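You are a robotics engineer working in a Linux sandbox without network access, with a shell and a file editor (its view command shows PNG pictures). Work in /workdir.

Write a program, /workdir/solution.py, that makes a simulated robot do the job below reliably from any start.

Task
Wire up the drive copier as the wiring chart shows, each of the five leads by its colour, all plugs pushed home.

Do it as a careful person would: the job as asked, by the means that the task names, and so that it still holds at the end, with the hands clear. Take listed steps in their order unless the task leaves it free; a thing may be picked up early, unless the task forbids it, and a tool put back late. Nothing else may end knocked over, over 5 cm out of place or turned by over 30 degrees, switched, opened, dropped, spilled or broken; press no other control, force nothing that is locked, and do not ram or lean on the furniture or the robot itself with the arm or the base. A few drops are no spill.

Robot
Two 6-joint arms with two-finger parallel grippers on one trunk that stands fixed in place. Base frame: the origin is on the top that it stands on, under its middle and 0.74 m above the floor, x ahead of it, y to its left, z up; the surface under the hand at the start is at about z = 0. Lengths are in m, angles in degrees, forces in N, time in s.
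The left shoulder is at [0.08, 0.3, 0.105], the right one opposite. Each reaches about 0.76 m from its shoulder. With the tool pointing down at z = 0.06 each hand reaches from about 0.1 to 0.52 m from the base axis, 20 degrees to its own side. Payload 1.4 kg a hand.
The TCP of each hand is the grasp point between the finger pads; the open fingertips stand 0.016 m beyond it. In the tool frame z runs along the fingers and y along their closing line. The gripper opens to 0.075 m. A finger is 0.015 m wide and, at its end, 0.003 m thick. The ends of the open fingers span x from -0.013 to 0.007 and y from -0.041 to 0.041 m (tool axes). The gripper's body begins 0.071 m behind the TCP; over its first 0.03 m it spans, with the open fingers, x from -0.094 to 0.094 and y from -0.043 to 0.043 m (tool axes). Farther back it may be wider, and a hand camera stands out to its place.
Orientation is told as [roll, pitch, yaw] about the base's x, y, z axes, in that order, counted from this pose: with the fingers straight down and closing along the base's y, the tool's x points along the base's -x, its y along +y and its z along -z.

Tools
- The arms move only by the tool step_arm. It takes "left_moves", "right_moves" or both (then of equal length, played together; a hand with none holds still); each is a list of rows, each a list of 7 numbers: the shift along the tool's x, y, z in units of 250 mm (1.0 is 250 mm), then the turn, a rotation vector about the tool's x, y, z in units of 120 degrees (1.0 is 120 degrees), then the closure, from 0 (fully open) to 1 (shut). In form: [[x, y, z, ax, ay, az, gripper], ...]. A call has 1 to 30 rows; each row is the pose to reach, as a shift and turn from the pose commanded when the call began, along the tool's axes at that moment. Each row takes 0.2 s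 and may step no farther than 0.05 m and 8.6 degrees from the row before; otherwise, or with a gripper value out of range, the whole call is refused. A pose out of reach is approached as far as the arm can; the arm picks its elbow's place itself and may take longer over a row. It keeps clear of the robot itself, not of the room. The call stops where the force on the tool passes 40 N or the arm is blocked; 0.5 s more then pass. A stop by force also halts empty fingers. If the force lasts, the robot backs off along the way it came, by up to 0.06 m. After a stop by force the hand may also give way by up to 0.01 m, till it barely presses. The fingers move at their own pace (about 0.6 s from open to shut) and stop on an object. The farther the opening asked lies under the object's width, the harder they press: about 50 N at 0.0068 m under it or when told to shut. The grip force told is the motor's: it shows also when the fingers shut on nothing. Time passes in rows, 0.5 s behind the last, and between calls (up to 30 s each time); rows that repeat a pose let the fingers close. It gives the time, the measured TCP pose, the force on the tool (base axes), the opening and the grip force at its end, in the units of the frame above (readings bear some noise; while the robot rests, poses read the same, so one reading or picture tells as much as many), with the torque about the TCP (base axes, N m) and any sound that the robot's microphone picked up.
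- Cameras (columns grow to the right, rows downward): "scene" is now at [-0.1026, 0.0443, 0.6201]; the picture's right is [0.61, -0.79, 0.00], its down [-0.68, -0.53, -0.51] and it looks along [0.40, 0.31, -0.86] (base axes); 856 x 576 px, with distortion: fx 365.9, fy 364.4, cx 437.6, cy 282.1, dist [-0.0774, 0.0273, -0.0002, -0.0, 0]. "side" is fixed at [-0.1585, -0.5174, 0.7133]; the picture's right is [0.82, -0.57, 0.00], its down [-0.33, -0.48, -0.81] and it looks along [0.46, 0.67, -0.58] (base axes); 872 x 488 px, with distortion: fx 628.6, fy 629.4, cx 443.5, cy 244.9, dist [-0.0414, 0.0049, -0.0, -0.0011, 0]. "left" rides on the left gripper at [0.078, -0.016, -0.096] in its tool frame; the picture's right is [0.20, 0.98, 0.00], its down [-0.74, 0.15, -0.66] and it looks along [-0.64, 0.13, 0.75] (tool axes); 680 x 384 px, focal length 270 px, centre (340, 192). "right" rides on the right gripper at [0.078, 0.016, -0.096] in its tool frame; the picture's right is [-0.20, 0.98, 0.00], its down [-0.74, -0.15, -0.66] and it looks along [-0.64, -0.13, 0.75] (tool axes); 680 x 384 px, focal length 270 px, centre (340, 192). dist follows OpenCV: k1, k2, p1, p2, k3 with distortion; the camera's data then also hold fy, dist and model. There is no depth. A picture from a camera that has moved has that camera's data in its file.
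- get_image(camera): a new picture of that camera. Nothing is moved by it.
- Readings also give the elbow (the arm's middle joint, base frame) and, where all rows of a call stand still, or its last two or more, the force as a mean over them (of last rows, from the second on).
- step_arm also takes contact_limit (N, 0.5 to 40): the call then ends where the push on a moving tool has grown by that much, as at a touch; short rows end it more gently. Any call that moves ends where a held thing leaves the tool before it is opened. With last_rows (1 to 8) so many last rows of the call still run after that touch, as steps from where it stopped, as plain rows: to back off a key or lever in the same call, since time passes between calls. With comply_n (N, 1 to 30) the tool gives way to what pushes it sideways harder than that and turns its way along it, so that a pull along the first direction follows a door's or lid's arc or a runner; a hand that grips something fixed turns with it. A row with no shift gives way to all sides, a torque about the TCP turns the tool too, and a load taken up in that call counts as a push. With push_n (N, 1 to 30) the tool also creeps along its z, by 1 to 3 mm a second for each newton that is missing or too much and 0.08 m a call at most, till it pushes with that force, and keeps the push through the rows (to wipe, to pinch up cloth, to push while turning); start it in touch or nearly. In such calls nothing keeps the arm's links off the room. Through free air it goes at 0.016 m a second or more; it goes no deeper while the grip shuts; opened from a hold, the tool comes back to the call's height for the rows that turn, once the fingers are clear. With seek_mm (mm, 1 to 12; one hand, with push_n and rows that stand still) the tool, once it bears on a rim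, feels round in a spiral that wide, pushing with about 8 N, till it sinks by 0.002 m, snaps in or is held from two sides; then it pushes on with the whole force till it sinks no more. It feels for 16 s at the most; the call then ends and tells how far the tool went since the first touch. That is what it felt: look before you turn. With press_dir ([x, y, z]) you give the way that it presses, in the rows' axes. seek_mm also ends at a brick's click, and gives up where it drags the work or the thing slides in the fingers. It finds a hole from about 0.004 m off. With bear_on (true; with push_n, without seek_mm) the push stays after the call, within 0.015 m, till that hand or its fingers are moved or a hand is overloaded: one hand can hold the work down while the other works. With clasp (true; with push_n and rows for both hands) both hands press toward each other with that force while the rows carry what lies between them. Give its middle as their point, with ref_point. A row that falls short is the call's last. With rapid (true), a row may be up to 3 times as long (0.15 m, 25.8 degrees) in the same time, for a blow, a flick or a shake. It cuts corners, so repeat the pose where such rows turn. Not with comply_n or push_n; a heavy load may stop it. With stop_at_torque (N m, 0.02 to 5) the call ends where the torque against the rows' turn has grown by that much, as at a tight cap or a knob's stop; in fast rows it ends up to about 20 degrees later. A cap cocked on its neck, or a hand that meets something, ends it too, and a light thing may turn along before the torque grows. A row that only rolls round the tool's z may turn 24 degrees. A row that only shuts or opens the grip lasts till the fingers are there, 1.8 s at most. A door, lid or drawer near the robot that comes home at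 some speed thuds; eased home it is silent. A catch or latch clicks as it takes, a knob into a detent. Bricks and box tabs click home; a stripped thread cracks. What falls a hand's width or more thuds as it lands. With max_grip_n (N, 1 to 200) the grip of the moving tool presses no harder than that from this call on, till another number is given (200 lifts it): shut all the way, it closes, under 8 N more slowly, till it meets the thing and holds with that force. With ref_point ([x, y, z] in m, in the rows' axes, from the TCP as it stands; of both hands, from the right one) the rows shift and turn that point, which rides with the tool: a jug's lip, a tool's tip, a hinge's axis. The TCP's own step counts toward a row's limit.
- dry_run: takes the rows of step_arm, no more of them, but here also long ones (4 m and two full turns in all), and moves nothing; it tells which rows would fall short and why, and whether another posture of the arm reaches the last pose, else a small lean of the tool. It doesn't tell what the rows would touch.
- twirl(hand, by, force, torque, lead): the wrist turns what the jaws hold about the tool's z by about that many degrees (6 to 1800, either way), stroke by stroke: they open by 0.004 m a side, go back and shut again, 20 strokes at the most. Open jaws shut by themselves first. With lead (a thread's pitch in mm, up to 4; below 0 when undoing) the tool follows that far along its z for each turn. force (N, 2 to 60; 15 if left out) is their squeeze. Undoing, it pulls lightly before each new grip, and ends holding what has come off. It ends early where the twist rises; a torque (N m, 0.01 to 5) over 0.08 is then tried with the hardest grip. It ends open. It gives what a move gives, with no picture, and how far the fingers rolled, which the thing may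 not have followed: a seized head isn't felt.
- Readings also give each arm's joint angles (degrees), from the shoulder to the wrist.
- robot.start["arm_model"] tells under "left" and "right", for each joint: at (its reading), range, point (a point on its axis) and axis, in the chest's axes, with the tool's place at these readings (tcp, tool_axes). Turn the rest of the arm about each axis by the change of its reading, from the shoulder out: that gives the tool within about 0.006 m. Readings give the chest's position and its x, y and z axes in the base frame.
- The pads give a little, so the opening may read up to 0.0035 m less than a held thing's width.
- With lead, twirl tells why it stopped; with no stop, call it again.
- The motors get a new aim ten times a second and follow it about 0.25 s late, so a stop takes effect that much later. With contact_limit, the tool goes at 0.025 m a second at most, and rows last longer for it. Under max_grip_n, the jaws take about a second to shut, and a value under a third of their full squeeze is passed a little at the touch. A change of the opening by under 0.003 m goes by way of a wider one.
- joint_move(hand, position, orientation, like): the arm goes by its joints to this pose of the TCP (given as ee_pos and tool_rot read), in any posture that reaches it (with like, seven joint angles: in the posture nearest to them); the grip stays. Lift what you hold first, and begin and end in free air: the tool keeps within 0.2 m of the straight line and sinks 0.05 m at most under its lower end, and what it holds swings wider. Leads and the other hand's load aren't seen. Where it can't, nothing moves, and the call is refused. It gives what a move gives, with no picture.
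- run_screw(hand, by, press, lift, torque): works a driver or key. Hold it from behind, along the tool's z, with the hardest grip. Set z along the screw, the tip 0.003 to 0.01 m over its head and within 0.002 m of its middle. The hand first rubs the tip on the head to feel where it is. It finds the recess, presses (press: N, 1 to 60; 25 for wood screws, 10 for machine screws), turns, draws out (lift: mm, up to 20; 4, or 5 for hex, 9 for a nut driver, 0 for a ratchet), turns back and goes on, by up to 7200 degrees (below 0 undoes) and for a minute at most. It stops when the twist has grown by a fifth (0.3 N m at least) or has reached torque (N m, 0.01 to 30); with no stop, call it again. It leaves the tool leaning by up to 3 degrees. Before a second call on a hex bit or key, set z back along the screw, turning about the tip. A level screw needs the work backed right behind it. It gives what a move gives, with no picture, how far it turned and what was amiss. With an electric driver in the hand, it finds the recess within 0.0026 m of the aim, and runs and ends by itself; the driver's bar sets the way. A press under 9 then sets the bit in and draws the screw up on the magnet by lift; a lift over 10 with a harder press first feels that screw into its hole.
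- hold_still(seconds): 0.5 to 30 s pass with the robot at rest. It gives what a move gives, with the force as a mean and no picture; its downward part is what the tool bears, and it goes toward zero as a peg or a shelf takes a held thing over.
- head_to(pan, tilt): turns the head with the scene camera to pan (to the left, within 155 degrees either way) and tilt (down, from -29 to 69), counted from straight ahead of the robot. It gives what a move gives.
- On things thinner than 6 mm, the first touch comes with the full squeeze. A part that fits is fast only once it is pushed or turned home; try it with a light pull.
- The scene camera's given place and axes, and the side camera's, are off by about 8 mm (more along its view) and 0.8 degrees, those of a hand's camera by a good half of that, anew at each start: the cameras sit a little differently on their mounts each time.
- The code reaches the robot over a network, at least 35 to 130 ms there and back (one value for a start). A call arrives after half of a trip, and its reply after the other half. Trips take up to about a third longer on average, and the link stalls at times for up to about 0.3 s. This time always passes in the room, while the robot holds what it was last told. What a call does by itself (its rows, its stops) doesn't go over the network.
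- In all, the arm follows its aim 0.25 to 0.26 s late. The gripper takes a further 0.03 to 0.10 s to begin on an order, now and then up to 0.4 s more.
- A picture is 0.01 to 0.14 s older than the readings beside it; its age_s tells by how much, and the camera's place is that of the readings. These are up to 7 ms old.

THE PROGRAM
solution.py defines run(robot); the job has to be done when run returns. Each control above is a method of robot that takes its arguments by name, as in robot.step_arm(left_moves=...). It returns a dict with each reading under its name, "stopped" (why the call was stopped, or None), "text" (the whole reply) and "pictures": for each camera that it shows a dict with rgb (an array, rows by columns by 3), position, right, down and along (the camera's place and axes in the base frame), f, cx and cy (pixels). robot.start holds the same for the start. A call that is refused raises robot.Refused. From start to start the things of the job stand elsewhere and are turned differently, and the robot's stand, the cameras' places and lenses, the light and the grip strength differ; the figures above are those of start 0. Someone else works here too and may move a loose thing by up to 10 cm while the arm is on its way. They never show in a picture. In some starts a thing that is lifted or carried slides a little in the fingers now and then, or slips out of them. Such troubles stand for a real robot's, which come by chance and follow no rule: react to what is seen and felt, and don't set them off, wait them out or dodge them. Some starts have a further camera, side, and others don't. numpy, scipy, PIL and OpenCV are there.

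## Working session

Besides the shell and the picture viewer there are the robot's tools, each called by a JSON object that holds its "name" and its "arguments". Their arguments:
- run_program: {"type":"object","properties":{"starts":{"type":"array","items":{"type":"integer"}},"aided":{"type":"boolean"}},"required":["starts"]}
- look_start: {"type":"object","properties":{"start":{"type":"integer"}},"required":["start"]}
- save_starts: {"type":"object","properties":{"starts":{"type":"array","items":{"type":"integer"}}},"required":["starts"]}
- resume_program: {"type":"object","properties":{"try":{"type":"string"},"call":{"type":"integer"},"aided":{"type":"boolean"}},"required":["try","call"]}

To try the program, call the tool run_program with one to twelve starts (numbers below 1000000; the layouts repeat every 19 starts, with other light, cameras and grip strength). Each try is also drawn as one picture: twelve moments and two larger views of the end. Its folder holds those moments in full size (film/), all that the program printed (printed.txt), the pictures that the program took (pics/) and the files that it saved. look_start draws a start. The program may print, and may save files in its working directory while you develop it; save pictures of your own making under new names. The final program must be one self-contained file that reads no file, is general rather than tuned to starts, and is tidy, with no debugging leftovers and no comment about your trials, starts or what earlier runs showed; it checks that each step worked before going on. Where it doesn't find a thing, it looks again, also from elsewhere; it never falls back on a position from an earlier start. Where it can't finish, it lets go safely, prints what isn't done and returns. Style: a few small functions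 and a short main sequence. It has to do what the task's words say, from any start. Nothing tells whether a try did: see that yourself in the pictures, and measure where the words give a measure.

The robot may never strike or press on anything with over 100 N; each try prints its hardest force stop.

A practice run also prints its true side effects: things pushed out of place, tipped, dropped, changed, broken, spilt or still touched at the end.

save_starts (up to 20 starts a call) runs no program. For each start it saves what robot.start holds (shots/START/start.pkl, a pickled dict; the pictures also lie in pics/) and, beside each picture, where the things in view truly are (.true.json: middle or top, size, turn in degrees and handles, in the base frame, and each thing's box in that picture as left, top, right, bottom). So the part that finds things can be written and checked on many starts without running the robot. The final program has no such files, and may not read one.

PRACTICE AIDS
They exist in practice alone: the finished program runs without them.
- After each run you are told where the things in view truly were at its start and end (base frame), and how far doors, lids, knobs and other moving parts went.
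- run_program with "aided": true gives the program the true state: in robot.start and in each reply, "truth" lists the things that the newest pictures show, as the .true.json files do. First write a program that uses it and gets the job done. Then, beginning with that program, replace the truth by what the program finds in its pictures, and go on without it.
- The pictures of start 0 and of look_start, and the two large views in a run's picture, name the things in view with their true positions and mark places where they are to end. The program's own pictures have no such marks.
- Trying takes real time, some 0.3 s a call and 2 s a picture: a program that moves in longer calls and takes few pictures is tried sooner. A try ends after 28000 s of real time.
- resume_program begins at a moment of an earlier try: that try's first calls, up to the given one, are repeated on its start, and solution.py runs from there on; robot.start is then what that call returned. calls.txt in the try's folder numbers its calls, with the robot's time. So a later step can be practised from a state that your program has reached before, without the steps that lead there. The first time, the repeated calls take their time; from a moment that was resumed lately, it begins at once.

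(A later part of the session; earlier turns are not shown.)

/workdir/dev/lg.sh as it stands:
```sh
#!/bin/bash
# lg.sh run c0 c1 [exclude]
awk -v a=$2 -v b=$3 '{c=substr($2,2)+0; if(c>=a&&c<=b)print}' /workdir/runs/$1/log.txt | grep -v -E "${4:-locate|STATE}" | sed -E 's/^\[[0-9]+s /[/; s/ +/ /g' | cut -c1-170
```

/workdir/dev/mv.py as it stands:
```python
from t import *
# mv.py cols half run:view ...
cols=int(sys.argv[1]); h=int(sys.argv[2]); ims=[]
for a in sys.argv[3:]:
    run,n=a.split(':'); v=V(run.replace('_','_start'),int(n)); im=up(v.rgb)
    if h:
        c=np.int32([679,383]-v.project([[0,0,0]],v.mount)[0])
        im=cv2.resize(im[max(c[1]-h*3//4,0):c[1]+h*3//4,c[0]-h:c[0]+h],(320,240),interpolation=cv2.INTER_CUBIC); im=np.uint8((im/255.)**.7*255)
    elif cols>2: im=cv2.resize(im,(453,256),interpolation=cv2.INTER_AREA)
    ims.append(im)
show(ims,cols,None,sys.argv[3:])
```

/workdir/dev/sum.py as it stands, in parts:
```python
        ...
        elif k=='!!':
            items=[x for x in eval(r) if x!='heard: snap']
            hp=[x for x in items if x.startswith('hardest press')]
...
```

{"name": "run_program", "arguments": {"starts": [4,9,15,16,22,26], "aided": true}}

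```text
start 4: the program ran to its end; ended at 1109 s after 1103 calls; force stops 1, the hardest at 87 N; side effects: none; picture: runs/024_start4/film.png
truly, at the start (base frame, m): yellow network lead middle [0.338, 0.363, 0.004]; yellow network plug middle [0.316, 0.559, 0.007], turned 0.0 degrees; yellow network plug middle [0.353, 0.168, 0.007], turned -178.0 degrees; red power lead middle [0.329, 0.448, 0.003]; red power plug middle [0.36, 0.638, 0.006], turned 2.0 degrees; red power plug middle [0.301, 0.26, 0.006], turned -172.0 degrees; green data lead middle [0.255, 0.364, 0.003]; green data plug middle [0.245, 0.561, 0.005], turned 3.0 degrees; green data plug middle [0.266, 0.167, 0.005], turned -177.0 degrees; black power lead middle [0.176, 0.44, 0.003]; black power plug middle [0.193, 0.636, 0.006], turned -5.0 degrees; black power plug middle [0.16, 0.243, 0.006], turned 175.0 degrees; blue data lead middle [0.159, 0.325, 0.003]; blue data plug middle [0.164, 0.522, 0.005], turned 1.0 degrees; blue data plug middle [0.144, 0.129, 0.005], turned 175.0 degrees; knurled board screw middle [0.336, -0.272, 0.02], turned -90.0 degrees
truly, at the end (base frame, m): yellow network lead middle [0.251, 0.235, 0.008]; yellow network plug middle [0.309, 0.305, 0.007], turned -105.0 degrees; yellow network plug middle [0.388, 0.171, 0.026], turned -90.0 degrees; red power lead middle [0.312, 0.436, 0.014]; red power plug middle [0.385, 0.489, 0.026], turned -89.0 degrees; red power plug middle [0.385, 0.435, 0.026], turned -91.0 degrees; green data lead middle [0.181, 0.341, 0.007]; green data plug middle [0.169, 0.288, 0.007], turned 155.0 degrees; green data plug middle [0.291, 0.281, 0.005], turned -91.0 degrees; black power lead middle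 [0.282, 0.568, 0.013]; black power plug middle [0.385, 0.58, 0.025], turned -88.0 degrees; black power plug middle [0.385, 0.525, 0.026], turned -90.0 degrees; blue data lead middle [0.272, 0.46, 0.012]; blue data plug middle [0.383, 0.613, 0.026], turned -70.0 degrees; blue data plug middle [0.241, 0.353, 0.016], turned -69.0 degrees; knurled board screw middle [0.336, -0.272, 0.02], turned -90.0 degrees
Not done: the blue plug is not home in socket 1 from the left.
Not done: the blue plug is not home in socket 6 from the left.
Not done: the green plug is not home in socket 7 from the left.
Not done: the yellow plug is not home in socket 8 from the left.
Not done: the green plug is not home in socket 9 from the left.

start 9: the program ran to its end; ended at 522 s after 483 calls; force stops 0; side effects: none; picture: runs/024_start9/film.png
truly, at the start (base frame, m): yellow network lead middle [0.354, 0.456, 0.003]; yellow network plug middle [0.35, 0.654, 0.007], turned 1.0 degrees; yellow network plug middle [0.358, 0.258, 0.007], turned -179.0 degrees; red power lead middle [0.306, 0.382, 0.003]; red power plug middle [0.315, 0.579, 0.006], turned -1.0 degrees; red power plug middle [0.305, 0.185, 0.006], turned 179.0 degrees; green data lead middle [0.299, 0.29, 0.004]; green data plug middle [0.335, 0.482, 0.005], turned -3.0 degrees; green data plug middle [0.251, 0.1, 0.005], turned 171.0 degrees; black power lead middle [0.188, 0.442, 0.003]; black power plug middle [0.144, 0.635, 0.006], turned 13.0 degrees; black power plug middle [0.232, 0.25, 0.006], turned -167.0 degrees; blue data lead middle [0.172, 0.343, 0.003]; blue data plug middle [0.187, 0.539, 0.005], turned -5.0 degrees; blue data plug middle [0.156, 0.146, 0.005], turned 175.0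 degrees; knurled board screw middle [0.336, -0.272, 0.02], turned -90.0 degrees
truly, at the end (base frame, m): yellow network lead middle [0.286, 0.247, 0.012]; yellow network plug middle [0.388, 0.321, 0.026], turned -90.0 degrees; yellow network plug middle [0.388, 0.171, 0.026], turned -90.0 degrees; red power lead middle [0.294, 0.436, 0.01]; red power plug middle [0.385, 0.489, 0.025], turned -90.0 degrees; red power plug middle [0.385, 0.435, 0.026], turned -89.0 degrees; green data lead middle [0.281, 0.304, 0.012]; green data plug middle [0.385, 0.359, 0.025], turned -90.0 degrees; green data plug middle [0.385, 0.252, 0.025], turned -90.0 degrees; black power lead middle [0.283, 0.543, 0.01]; black power plug middle [0.385, 0.581, 0.026], turned -90.0 degrees; black power plug middle [0.385, 0.525, 0.025], turned -90.0 degrees; blue data lead middle [0.315, 0.491, 0.017]; blue data plug middle [0.385, 0.397, 0.026], turned -89.0 degrees; knurled board screw middle [0.336, -0.272, 0.02], turned -90.0 degrees; new board middle [0.366, -0.22, 0.021], turned -90.0 degrees

start 15: the program ran to its end; ended at 767 s after 749 calls; force stops 0; side effects: none; picture: runs/024_start15/film.png
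truly, at the start (base frame, m): yellow network lead middle [0.328, 0.356, 0.003]; yellow network plug middle [0.342, 0.554, 0.007], turned -4.0 degrees; yellow network plug middle [0.315, 0.159, 0.007], turned 176.0 degrees; red power lead middle [0.294, 0.442, 0.003]; red power plug middle [0.29, 0.64, 0.006], turned 1.0 degrees; red power plug middle [0.295, 0.245, 0.006], turned -179.0 degrees; green data lead middle [0.246, 0.278, 0.003]; green data plug middle [0.255, 0.474, 0.005], turned -2.0 degrees; green data plug middle [0.239, 0.081, 0.005], turned 178.0 degrees; black power lead middle [0.219, 0.398, 0.003]; black power plug middle [0.22, 0.595, 0.006], turned 0.0 degrees; black power plug middle [0.217, 0.201, 0.006], turned 180.0 degrees; blue data lead middle [0.158, 0.295, 0.003]; blue data plug middle [0.131, 0.49, 0.005], turned 8.0 degrees; blue data plug middle [0.183, 0.1, 0.005], turned -172.0 degrees; knurled board screw middle [0.336, -0.272, 0.02], turned -90.0 degrees
truly, at the end (base frame, m): yellow network lead middle [0.286, 0.252, 0.012]; yellow network plug middle [0.388, 0.321, 0.026], turned -90.0 degrees; yellow network plug middle [0.388, 0.171, 0.026], turned -90.0 degrees; red power lead middle [0.281, 0.457, 0.012]; red power plug middle [0.385, 0.489, 0.026], turned -90.0 degrees; red power plug middle [0.385, 0.435, 0.026], turned -90.0 degrees; green data lead middle [0.283, 0.3, 0.013]; green data plug middle [0.385, 0.359, 0.026], turned -91.0 degrees; green data plug middle [0.385, 0.252, 0.026], turned -90.0 degrees; black power lead middle [0.28, 0.552, 0.012]; black power plug middle [0.385, 0.581, 0.025], turned -90.0 degrees; black power plug middle [0.385, 0.525, 0.025], turned -90.0 degrees; blue data lead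 middle [0.318, 0.412, 0.02]; blue data plug middle [0.385, 0.397, 0.026], turned -90.0 degrees; blue data plug middle [0.28, 0.546, 0.009], turned -6.0 degrees; knurled board screw middle [0.336, -0.272, 0.02], turned -90.0 degrees
Not done: the blue plug is not home in socket 1 from the left.

start 16: the program ran to its end; ended at 474 s after 400 calls; force stops 0; side effects: none; picture: runs/024_start16/film.png
truly, at the start (base frame, m): yellow network lead middle [0.339, 0.43, 0.003]; yellow network plug middle [0.349, 0.628, 0.007], turned -1.0 degrees; yellow network plug middle [0.303, 0.238, 0.007], turned 162.0 degrees; red power lead middle [0.354, 0.313, 0.003]; red power plug middle [0.365, 0.51, 0.006], turned -4.0 degrees; red power plug middle [0.339, 0.116, 0.006], turned 176.0 degrees; green data lead middle [0.27, 0.36, 0.003]; green data plug middle [0.256, 0.556, 0.007], turned 5.0 degrees; green data plug middle [0.287, 0.164, 0.005], turned -174.0 degrees; black power lead middle [0.241, 0.437, 0.003]; black power plug middle [0.254, 0.634, 0.006], turned -6.0 degrees; black power plug middle [0.231, 0.24, 0.006], turned 177.0 degrees; blue data lead middle [0.188, 0.314, 0.003]; blue data plug middle [0.192, 0.511, 0.005], turned -1.0 degrees; blue data plug middle [0.182, 0.117, 0.005], turned 179.0 degrees; knurled board screw middle [0.336, -0.272, 0.02], turned -90.0 degrees
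truly, at the end (base frame, m): yellow network lead middle [0.286, 0.248, 0.012]; yellow network plug middle [0.388, 0.321, 0.026], turned -90.0 degrees; yellow network plug middle [0.388, 0.171, 0.026], turned -90.0 degrees; red power lead middle [0.306, 0.419, 0.013]; red power plug middle [0.385, 0.489, 0.025], turned -90.0 degrees; red power plug middle [0.385, 0.435, 0.026], turned -90.0 degrees; green data lead middle [0.281, 0.304, 0.012]; green data plug middle [0.385, 0.359, 0.025], turned -90.0 degrees; green data plug middle [0.385, 0.252, 0.026], turned -90.0 degrees; black power lead middle [0.28, 0.555, 0.011]; black power plug middle [0.385, 0.581, 0.025], turned -90.0 degrees; black power plug middle [0.385, 0.525, 0.026], turned -90.0 degrees; blue data lead middle [0.294, 0.506, 0.017]; blue data plug middle [0.385, 0.618, 0.026], turned -88.0 degrees; blue data plug middle [0.385, 0.397, 0.026], turned -90.0 degrees; knurled board screw middle [0.336, -0.272, 0.02], turned -90.0 degrees

start 22: the program ran to its end; ended at 481 s after 403 calls; force stops 0; side effects: none; picture: runs/024_start22/film.png
truly, at the start (base frame, m): yellow network lead middle [0.321, 0.323, 0.003]; yellow network plug middle [0.339, 0.52, 0.007], turned -8.0 degrees; yellow network plug middle [0.317, 0.125, 0.007], turned -179.0 degrees; red power lead middle [0.302, 0.425, 0.003]; red power plug middle [0.317, 0.622, 0.006], turned -4.0 degrees; red power plug middle [0.286, 0.229, 0.006], turned 176.0 degrees; green data lead middle [0.243, 0.387, 0.003]; green data plug middle [0.256, 0.584, 0.005], turned -4.0 degrees; green data plug middle [0.232, 0.19, 0.005], turned 176.0 degrees; black power lead middle [0.198, 0.452, 0.003]; black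 power plug middle [0.185, 0.649, 0.006], turned 4.0 degrees; black power plug middle [0.21, 0.255, 0.006], turned -176.0 degrees; blue data lead middle [0.147, 0.445, 0.003]; blue data plug middle [0.121, 0.64, 0.005], turned 8.0 degrees; blue data plug middle [0.172, 0.25, 0.005], turned -172.0 degrees; knurled board screw middle [0.336, -0.272, 0.02], turned -90.0 degrees
truly, at the end (base frame, m): yellow network lead middle [0.286, 0.247, 0.012]; yellow network plug middle [0.388, 0.321, 0.026], turned -90.0 degrees; yellow network plug middle [0.388, 0.171, 0.026], turned -89.0 degrees; red power lead middle [0.28, 0.464, 0.012]; red power plug middle [0.385, 0.489, 0.026], turned -90.0 degrees; red power plug middle [0.385, 0.435, 0.026], turned -90.0 degrees; green data lead middle [0.281, 0.303, 0.013]; green data plug middle [0.385, 0.359, 0.026], turned -90.0 degrees; green data plug middle [0.385, 0.252, 0.026], turned -90.0 degrees; black power lead middle [0.28, 0.558, 0.012]; black power plug middle [0.385, 0.581, 0.026], turned -90.0 degrees; black power plug middle [0.385, 0.525, 0.025], turned -90.0 degrees; blue data lead middle [0.294, 0.506, 0.017]; blue data plug middle [0.385, 0.618, 0.026], turned -88.0 degrees; blue data plug middle [0.385, 0.397, 0.026], turned -90.0 degrees; knurled board screw middle [0.336, -0.272, 0.02], turned -90.0 degrees

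start 26: the program ran to its end; ended at 435 s after 364 calls; force stops 0; side effects: none; picture: runs/024_start26/film.png
truly, at the start (base frame, m): yellow network lead middle [0.33, 0.435, 0.003]; yellow network plug middle [0.322, 0.633, 0.007], turned 2.0 degrees; yellow network plug middle [0.339, 0.237, 0.007], turned -178.0 degrees; red power lead middle [0.295, 0.434, 0.003]; red power plug middle [0.291, 0.631, 0.006], turned -4.0 degrees; red power plug middle [0.317, 0.238, 0.006], turned -174.0 degrees; green data lead middle [0.263, 0.275, 0.003]; green data plug middle [0.262, 0.467, 0.005], turned -21.0 degrees; green data plug middle [0.293, 0.081, 0.005], turned -176.0 degrees; black power lead middle [0.233, 0.454, 0.003]; black power plug middle [0.249, 0.651, 0.006], turned -4.0 degrees; black power plug middle [0.218, 0.257, 0.006], turned 176.0 degrees; blue data lead middle [0.167, 0.328, 0.003]; blue data plug middle [0.115, 0.518, 0.005], turned 15.0 degrees; blue data plug middle [0.218, 0.138, 0.005], turned -165.0 degrees; knurled board screw middle [0.336, -0.272, 0.02], turned -90.0 degrees
truly, at the end (base frame, m): yellow network lead middle [0.286, 0.249, 0.012]; yellow network plug middle [0.388, 0.321, 0.026], turned -90.0 degrees; yellow network plug middle [0.388, 0.171, 0.026], turned -90.0 degrees; red power lead middle [0.281, 0.474, 0.012]; red power plug middle [0.385, 0.489, 0.026], turned -90.0 degrees; red power plug middle [0.385, 0.435, 0.026], turned -90.0 degrees; green data lead middle [0.281, 0.304, 0.012]; green data plug middle [0.385, 0.359, 0.026], turned -90.0 degrees; green data plug middle [0.385, 0.252, 0.026], turned -90.0 degrees; black power lead middle [0.28, 0.56, 0.012]; black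 power plug middle [0.385, 0.581, 0.026], turned -90.0 degrees; black power plug middle [0.385, 0.525, 0.025], turned -90.0 degrees; blue data lead middle [0.297, 0.495, 0.016]; blue data plug middle [0.385, 0.618, 0.026], turned -88.0 degrees; blue data plug middle [0.385, 0.397, 0.026], turned -90.0 degrees; knurled board screw middle [0.336, -0.272, 0.02], turned -90.0 degrees
```

```bash
cd /workdir; python3 dev/sum.py '024*' 8
```

```text
024_start4 1105s c1101  |8:GD |3:GapH |4:GapH |1:GaapH |2:! |2:! |2:! |5:Gaaa!D |5:G! |5:Ga!D |0:GapH |9:GapH |7:! |7:! |7:! |6:G!D |6:GaaaaapH |8:Gaa!D |8:GapH |0:! |0:! |0:G! |2:GaapH |5:! |5:! |5:! |7:Gaa!D |7:G! |7:G!D ['out',0,0,0,0,'out','out','out','out',0]
   2 c161 v40 the plug is no longer there
   2 c180 v43 the plug is no longer there
   2 c199 v46 the plug is no longer there
   5 c226 v53 the plug has slid in the fingers
   5 c257 v57 out of reach
   c258 v57 ["left hand out of reach, approached as far as the arm can: row 1 (row 1: the arm would meet the robot's body; short by 
   c260 v57 ["left hand out of reach, approached as far as the arm can: row 1 (row 1: the arm would meet the robot's body; short by 
   5 c303 v68 the plug has slid in the fingers
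   ... 17 more
   >> e left.
Not done: the green plug is not home in socket 7 from the left.
Not done: the yellow plug is not home in socket 8 from the left.
Not done: the green plug is not home in socket 9 from the left.
024_start9 519s c481  |8:GD |3:GaapH |4:GaapH |1:G!D |1:GaapH |2:G!D |2:GapH |5:GapH |0:G! |0:GaapH |9:GapH |7:GaapH |6:GapH |8:GapH [0,0,0,0,0,0,0,0,0,0]
   1 c146 v39 the plug has slid in the fingers
   2 c209 v53 the plug has slid in the fingers
   0 c306 v71 the fingers did not close on the plug alone
024_start15 763s c747  |8:GD |3:GapH |4:GapH |1:GapH |2:GapH |5:Ga!D |5:G! |5:GDG! |0:G! |0:! |0:! |9:GapH |7:GapH |6:GaapH |8:GapH |0:G!D |0:G!D |0:G!D |5:GapapH ['out',0,0,0,0,0,0,0,0,0]
   5 c185 v50 the plug has slid in the fingers
   5 c217 v54 out of reach
   c218 v54 ["left hand out of reach, approached as far as the arm can: row 2 (row 2: the arm would meet the robot's body; short by 
   c220 v54 ["left hand out of reach, approached as far as the arm can: row 1 (row 1: the arm would meet the robot's body; short by 
   5 c299 v65 out of reach
   c307 v65 ["left hand out of reach, approached as far as the arm can: row 1 (row 1: the arm would meet the robot's body; short by 
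   0 c357 v71 there is no room to lay the plug down
   0 c399 v78 the plug is no longer there
   ... 4 more
   >> Not done: the blue plug is not home in socket 1 from the left.
024_start16 471s c398  |8:GD |3:GapH |4:GapH |1:GaapH |2:GapH |5:GapH |0:GaphpaaaphpaaaphpapH |9:GapH |7:GaapapH |6:GapH |8:GapH [0,0,0,0,0,0,0,0,0,0]
   c268 v70 ['stopped in row 4 (left hand): the arm was blocked; the commanded pose is now the measured one']
   c297 v76 ['stopped in row 4 (left hand): the arm was blocked; the commanded pose is now the measured one']
   c302 v78 ['stopped in row 4 (left hand): the arm was blocked; the commanded pose is now the measured one']
   c330 v84 ['stopped in row 4 (left hand): the arm was blocked; the commanded pose is now the measured one']
   c361 v91 ['stopped in row 4 (left hand): the arm was blocked; the commanded pose is now the measured one']
024_start22 478s c401  |8:GD |3:GapH |4:GapH |1:GaapH |2:GapH |0:GapH |5:GDGapapH |9:GapH |7:GapH |6:GaapaapH |8:GapH [0,0,0,0,0,0,0,0,0,0]
   c296 v73 ['stopped in row 4 (left hand): the arm was blocked; the commanded pose is now the measured one']
   c327 v79 ['stopped in row 4 (left hand): the arm was blocked; the commanded pose is now the measured one']
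   c333 v81 ['stopped in row 4 (left hand): the arm was blocked; the commanded pose is now the measured one']
   c364 v88 ['stopped in row 4 (left hand): the arm was blocked; the commanded pose is now the measured one']
024_start26 432s c362  |8:GD |3:GapH |4:GapH |1:GapH |2:GapH |5:GapaapH |0:GaapH |9:GapH |7:GapH |6:GapH |8:GaapH [0,0,0,0,0,0,0,0,0,0]
```

```bash
cd /workdir && sed -i "s/items=\[x for x in eval(r) if x!='heard: snap'\]/items=[x.replace('left hand out of reach, approached as far as the arm can: ','')[:75] for x in eval(r) if x!='heard: snap' and 'was blocked' not in x]/" dev/sum.py; python3 dev/sum.py '024_start4' 30 | tail -n +9 | head -20;  dev/lg.sh 024_start4 150 162 'STATE|locate'; dev/lg.sh 024_start4 205 262 'STATE|locate|!!' | cut -c1-130; cd dev;  python3 mv.py 3 0 024_4:39 024_4:40 024_4:49 024_4:50 024_4:53 024_4:56 024_15:45 024_15:46 024_15:47 024_15:50 024_15:53 024_15:54
```

```text
   5 c303 v68 the plug has slid in the fingers
   7 c406 v94 the plug is no longer there
   7 c416 v97 the plug is no longer there
   7 c426 v100 the plug is no longer there
   c442 v103 ['stopped in row 5 (left hand): the force on the tool passed its limit at 87 ']
   6 c442 v103 stopped in row 5 (left hand): the force on the tool passed its limit at 87 N (the readings
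   8 c516 v117 the plug has slid in the fingers
   0 c646 v148 the plug is no longer there
   0 c706 v162 the plug is no longer there
   c771 v175 ['heard: pop, pop']
   0 c775 v177 the plug has slipped out
   5 c853 v198 the plug is no longer there
   5 c898 v212 the plug is no longer there
   5 c943 v226 the plug is no longer there
   7 c972 v233 the plug has slid in the fingers
   7 c1011 v237 out of reach
   c1019 v237 ["row 2 (row 2: the arm would meet the robot's body; short by 0.01 m and 0.0 "]
   7 c1052 v243 the plug has slid in the fingers
   >> e left.
Not done: the green plug is not home in socket 7 from the left.
[c158 v39] grasp 0 50 10
[c161 v40] spot black [(1.61, 393.0, 236.0, -90), (1.66, 392.0, 274.0, 93)]
[c161 v40] TROUBLE the plug is no longer there
[c205 v48] spot blue [(2.38, 143.0, 128.0, -99)]
[c206 v48] grasp 0 0 0
[c209 v49] spot blue [(2.22, 146.0, 126.0, -93)]
[c210 v49] grasp 0 0 0
[c211 v49] at [-0.74 -0.21 0.48 -0.05 0.11 0.1 ] (164,522,5|1,90,h10) (144,129,5|175,90,h10)
[c212 v49] gripped 0.8
[c220 v51] hold [-3.06 -0.07 2.76 -0. 0.03 -0. ] (155,588,5|-24,90,h10) (347,398,27|-91,91,h11)
[c221 v52] held [-0.52 -0.24 0.93 -0. -2.83 0. ] (155,588,5|-24,90,h10) (347,398,27|-91,91,h11)
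[c222 v52] approach [-0.68 -1.31 -2.31] [0. 0.65 1.15]
[c223 v52] approach [ 1.18 -0.52 2.33] [ 0. 0.92 -0.01]
[c224 v52] approach [-0.26 -0.81 -0.73] [0. 1.32 0.36]
[c226 v53] held [-1.79 0.06 0.49 -0. -0.15 -0. ] (155,588,5|-24,90,h10) (376,398,24|-90,89,h11)
[c226 v53] TROUBLE the plug has slid in the fingers
[c233 v54] set down [286.44 367.19 6. ] 0.0781
[c241 v55] inspect 5 [-4.2 -0.43 -0.25 1.47 11.33 1.89] [0.32] [0.94]
[c241 v55] ========= 5 blue [0.23 0.42 0.62 0.46 0.39 0.32] [-0.11 0.02 -0.05 -0.15 -0.11 -0.06]
[c244 v56] spot blue [(2.41, 301.0, 366.0, 5)]
[c245 v56] grasp 0 0 0
[c248 v57] spot blue [(2.32, 302.0, 367.0, 4)]
[c249 v57] grasp 0 0 0
[c250 v57] at [ 0.23 0.07 0.36 -0.24 -0.16 -0.05] (155,588,5|-25,90,h10) (299,365,7|-86,83,h16)
[c251 v57] gripped 1.1
[c257 v57] TROUBLE out of reach
```

View /workdir/view/a.png

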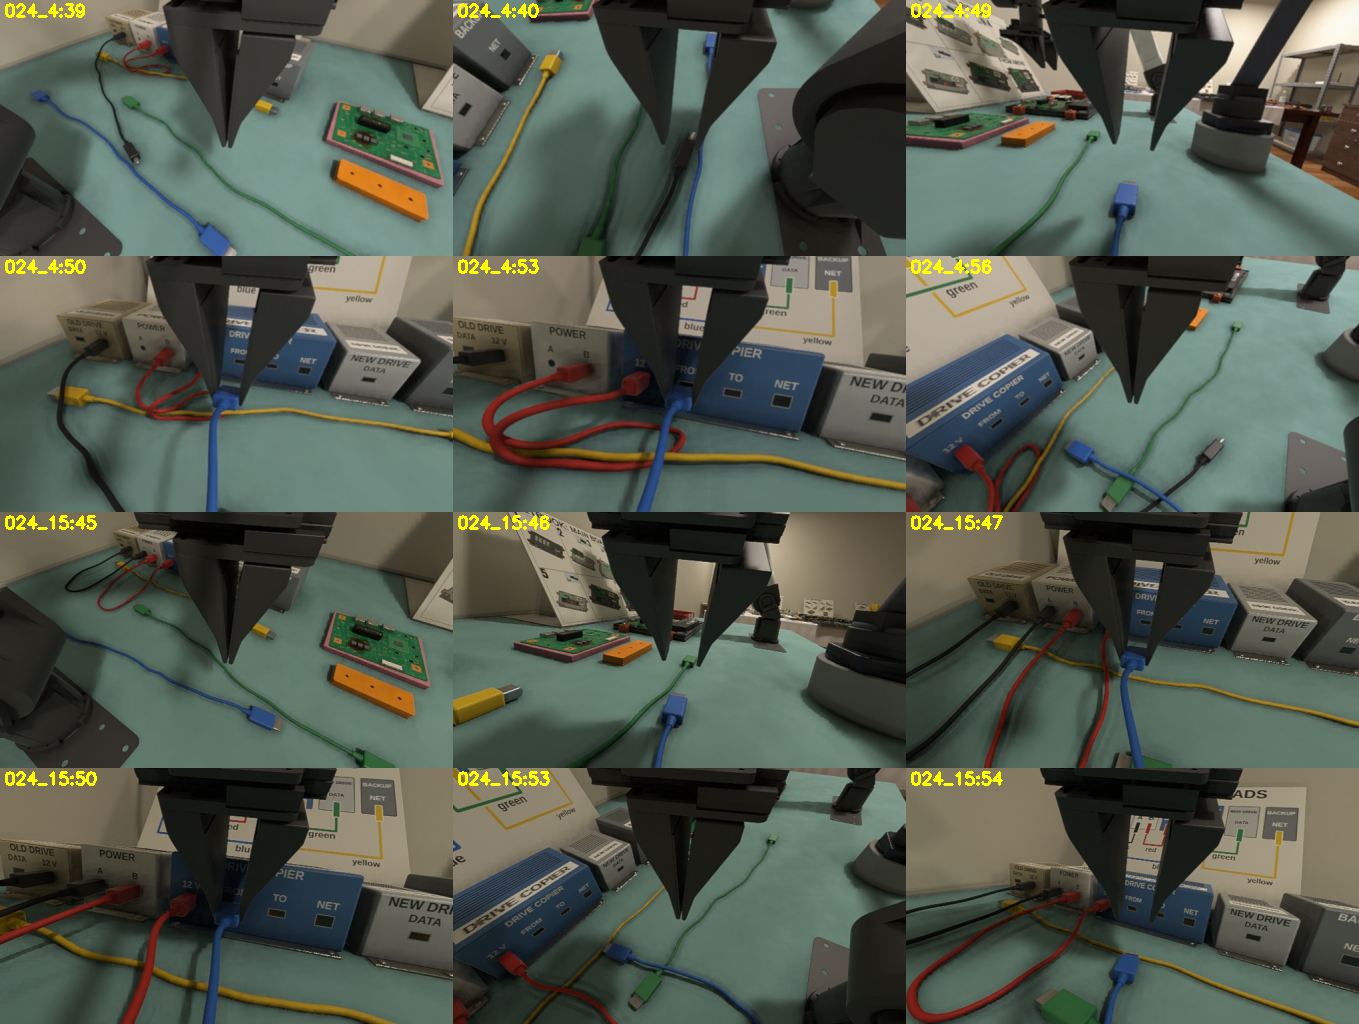

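```bash
cd /workdir && dev/lg.sh 024_start4 400 406 'STATE|locate|!!' | cut -c1-130; dev/lg.sh 024_start4 430 442 'STATE|locate|!!' | cut -c1-130; awk '$1>=438 && $1<=442' runs/024_start4/replies.txt | cut -c1-170; dev/lg.sh 024_start15 335 400 'STATE|locate|!!' | cut -c1-130;  dev/lg.sh 024_start15 560 625 'STATE|locate|!!|inspect' | cut -c1-130; cd dev;  python3 mv.py 3 0 024_4:93 024_4:94 024_4:102 024_4:103 024_4:104 024_4:147 024_15:70 024_15:71 024_15:77 024_15:78 024_9:70 024_9:71
```

```text
[c402 v93] spot yellow [(2.28, 331.0, 369.0, 63)]
[c403 v93] grasp 0 0 0
[c406 v94] spot yellow [(1.64, 331.0, 375.0, 52)]
[c406 v94] TROUBLE the plug is no longer there
[c432 v102] spot green [(2.19, 241.0, 373.0, 77), (2.32, 204.0, -24.0, -86)]
[c434 v102] grasp 0 0 10
[c437 v103] spot green [(2.11, 240.0, 373.0, 76)]
[c438 v103] grasp 0 0 0
[c439 v103] at [ 0.53 0.84 0.37 -0.12 -0.19 0.09] (240,372,5|-14,90,h10) (203,-20,5|-180,90,h10)
[c440 v103] gripped 1.0
[c442 v103] TROUBLE stopped in row 5 (left hand): the force on the tool passed its limit at 87 N (the readings are from after the 
438 486.2 dry_run {'left_moves': 4} None None None None None None ['every row is in reach']
439 488.7 step_arm {'left_moves': 8} [0.2343, 0.3647, 0.0223] [-2.9, -36.3, 76.7] [0.5, 0.4, 1.3] 0.0261 0.1 [-2.0, -28.2, 0.0, 151.3, 42.5, 123.9, 69.3] []
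440 490.3 step_arm {'left_moves': 4} [0.2389, 0.3658, 0.0251] [-3.3, -37.0, 76.1] [-0.2, -1.1, 3.6] 0.016 50.7 [-2.0, -28.0, 0.0, 151.0, 41.6, 124.2, 68.1] []
441 490.3 dry_run {'left_moves': 1} None None None None None None ['every row is in reach']
442 491.8 step_arm {'left_moves': 5} [0.2281, 0.3464, 0.0245] [-0.6, -35.8, 74.0] [1.6, -1.4, 0.4] 0.0161 51.3 [4.8, -26.9, 0.0, 149.7, 48.6, 124.9, 75.9] ['stopped in ro
[c357 v71] TROUBLE there is no room to lay the plug down
[c383 v73] inspect 0 [-1.8 0.33 0.14 -0.01 0.61 -0.57] [0.34] [0.]
[c383 v73] ========= 0 blue [0.36 0.54 0.5 0.56 0.5 0.31] [ 0.01 -0.08 -0.06 -0.02 0.02 0.04]
[c386 v74] spot blue [(1.77, 283.0, 460.0, 57)]
[c389 v75] spot blue []
[c392 v76] spot blue [(1.8, 297.0, 461.0, 58), (1.43, 315.0, 406.0, -73)]
[c395 v77] spot blue [(1.83, 296.0, 459.0, 58)]
[c396 v77] grasp 0 0 0
[c399 v78] spot blue []
[c399 v78] TROUBLE the plug is no longer there
[c560 v120] spot blue [(1.89, 264.0, 439.0, 51), (2.11, 265.0, 479.0, 126)]
[c561 v120] grasp 0 0 0
[c562 v120] at [ 0.11 -0.64 0.5 -0.17 -0.01 -0.13] (265,437,7|-38,88,h13) (268,471,7|37,80,h18)
[c563 v120] gripped 1.2
[c569 v122] hold [-6.62 0.07 2.36 -0. 9.72 0. ] (260,455,5|-37,89,h11) (342,616,27|-88,81,h18)
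[c570 v123] held [-0.68 -0.03 0.11 -0. 0.19 -0. ] (260,455,5|-37,89,h11) (342,616,27|-88,81,h18)
[c570 v123] TROUBLE the plug has slid in the fingers
[c577 v124] set down [296.03 554.65 6. ] 0.1077
[c585 v125] ========= 0 blue [0.33 0.51 0.5 0.61 0.49 0.34] [-0.04 -0.05 -0.16 0.02 0.01 -0.06]
[c588 v126] spot blue [(2.11, 262.0, 455.0, 65), (2.07, 292.0, 554.0, 29)]
[c589 v126] grasp 0 0 0
[c592 v127] spot blue [(2.04, 297.0, 556.0, 26), (1.42, 283.0, 547.0, -130)]
[c593 v127] grasp 0 0 0
[c595 v127] at [-0.38 -0.12 -0.4 0.06 0.01 0.02] (262,453,6|-24,88,h11) (290,551,9|-59,89,h19)
[c596 v127] gripped -0.9
[c604 v129] hold [ -0.76 0.23 3.7 0. -13.65 0. ] (255,460,5|-31,89,h10) (344,616,31|-88,89,h19)
[c605 v130] held [ 0.19 0.03 0.31 -0. -1.33 -0. ] (255,460,5|-31,89,h10) (344,616,30|-88,89,h19)
[c605 v130] TROUBLE the plug has slid in the fingers
[c612 v131] set down [286.04 548.63 6. ] 0.1077
[c620 v132] ========= 0 blue [0.32 0.54 0.49 0.61 0.5 0.35] [-0.02 -0.08 -0.13 -0.08 0. -0.07]
[c623 v133] spot blue [(2.08, 257.0, 460.0, 72), (2.19, 279.0, 550.0, 40)]
[c624 v133] grasp 0 0 0
```

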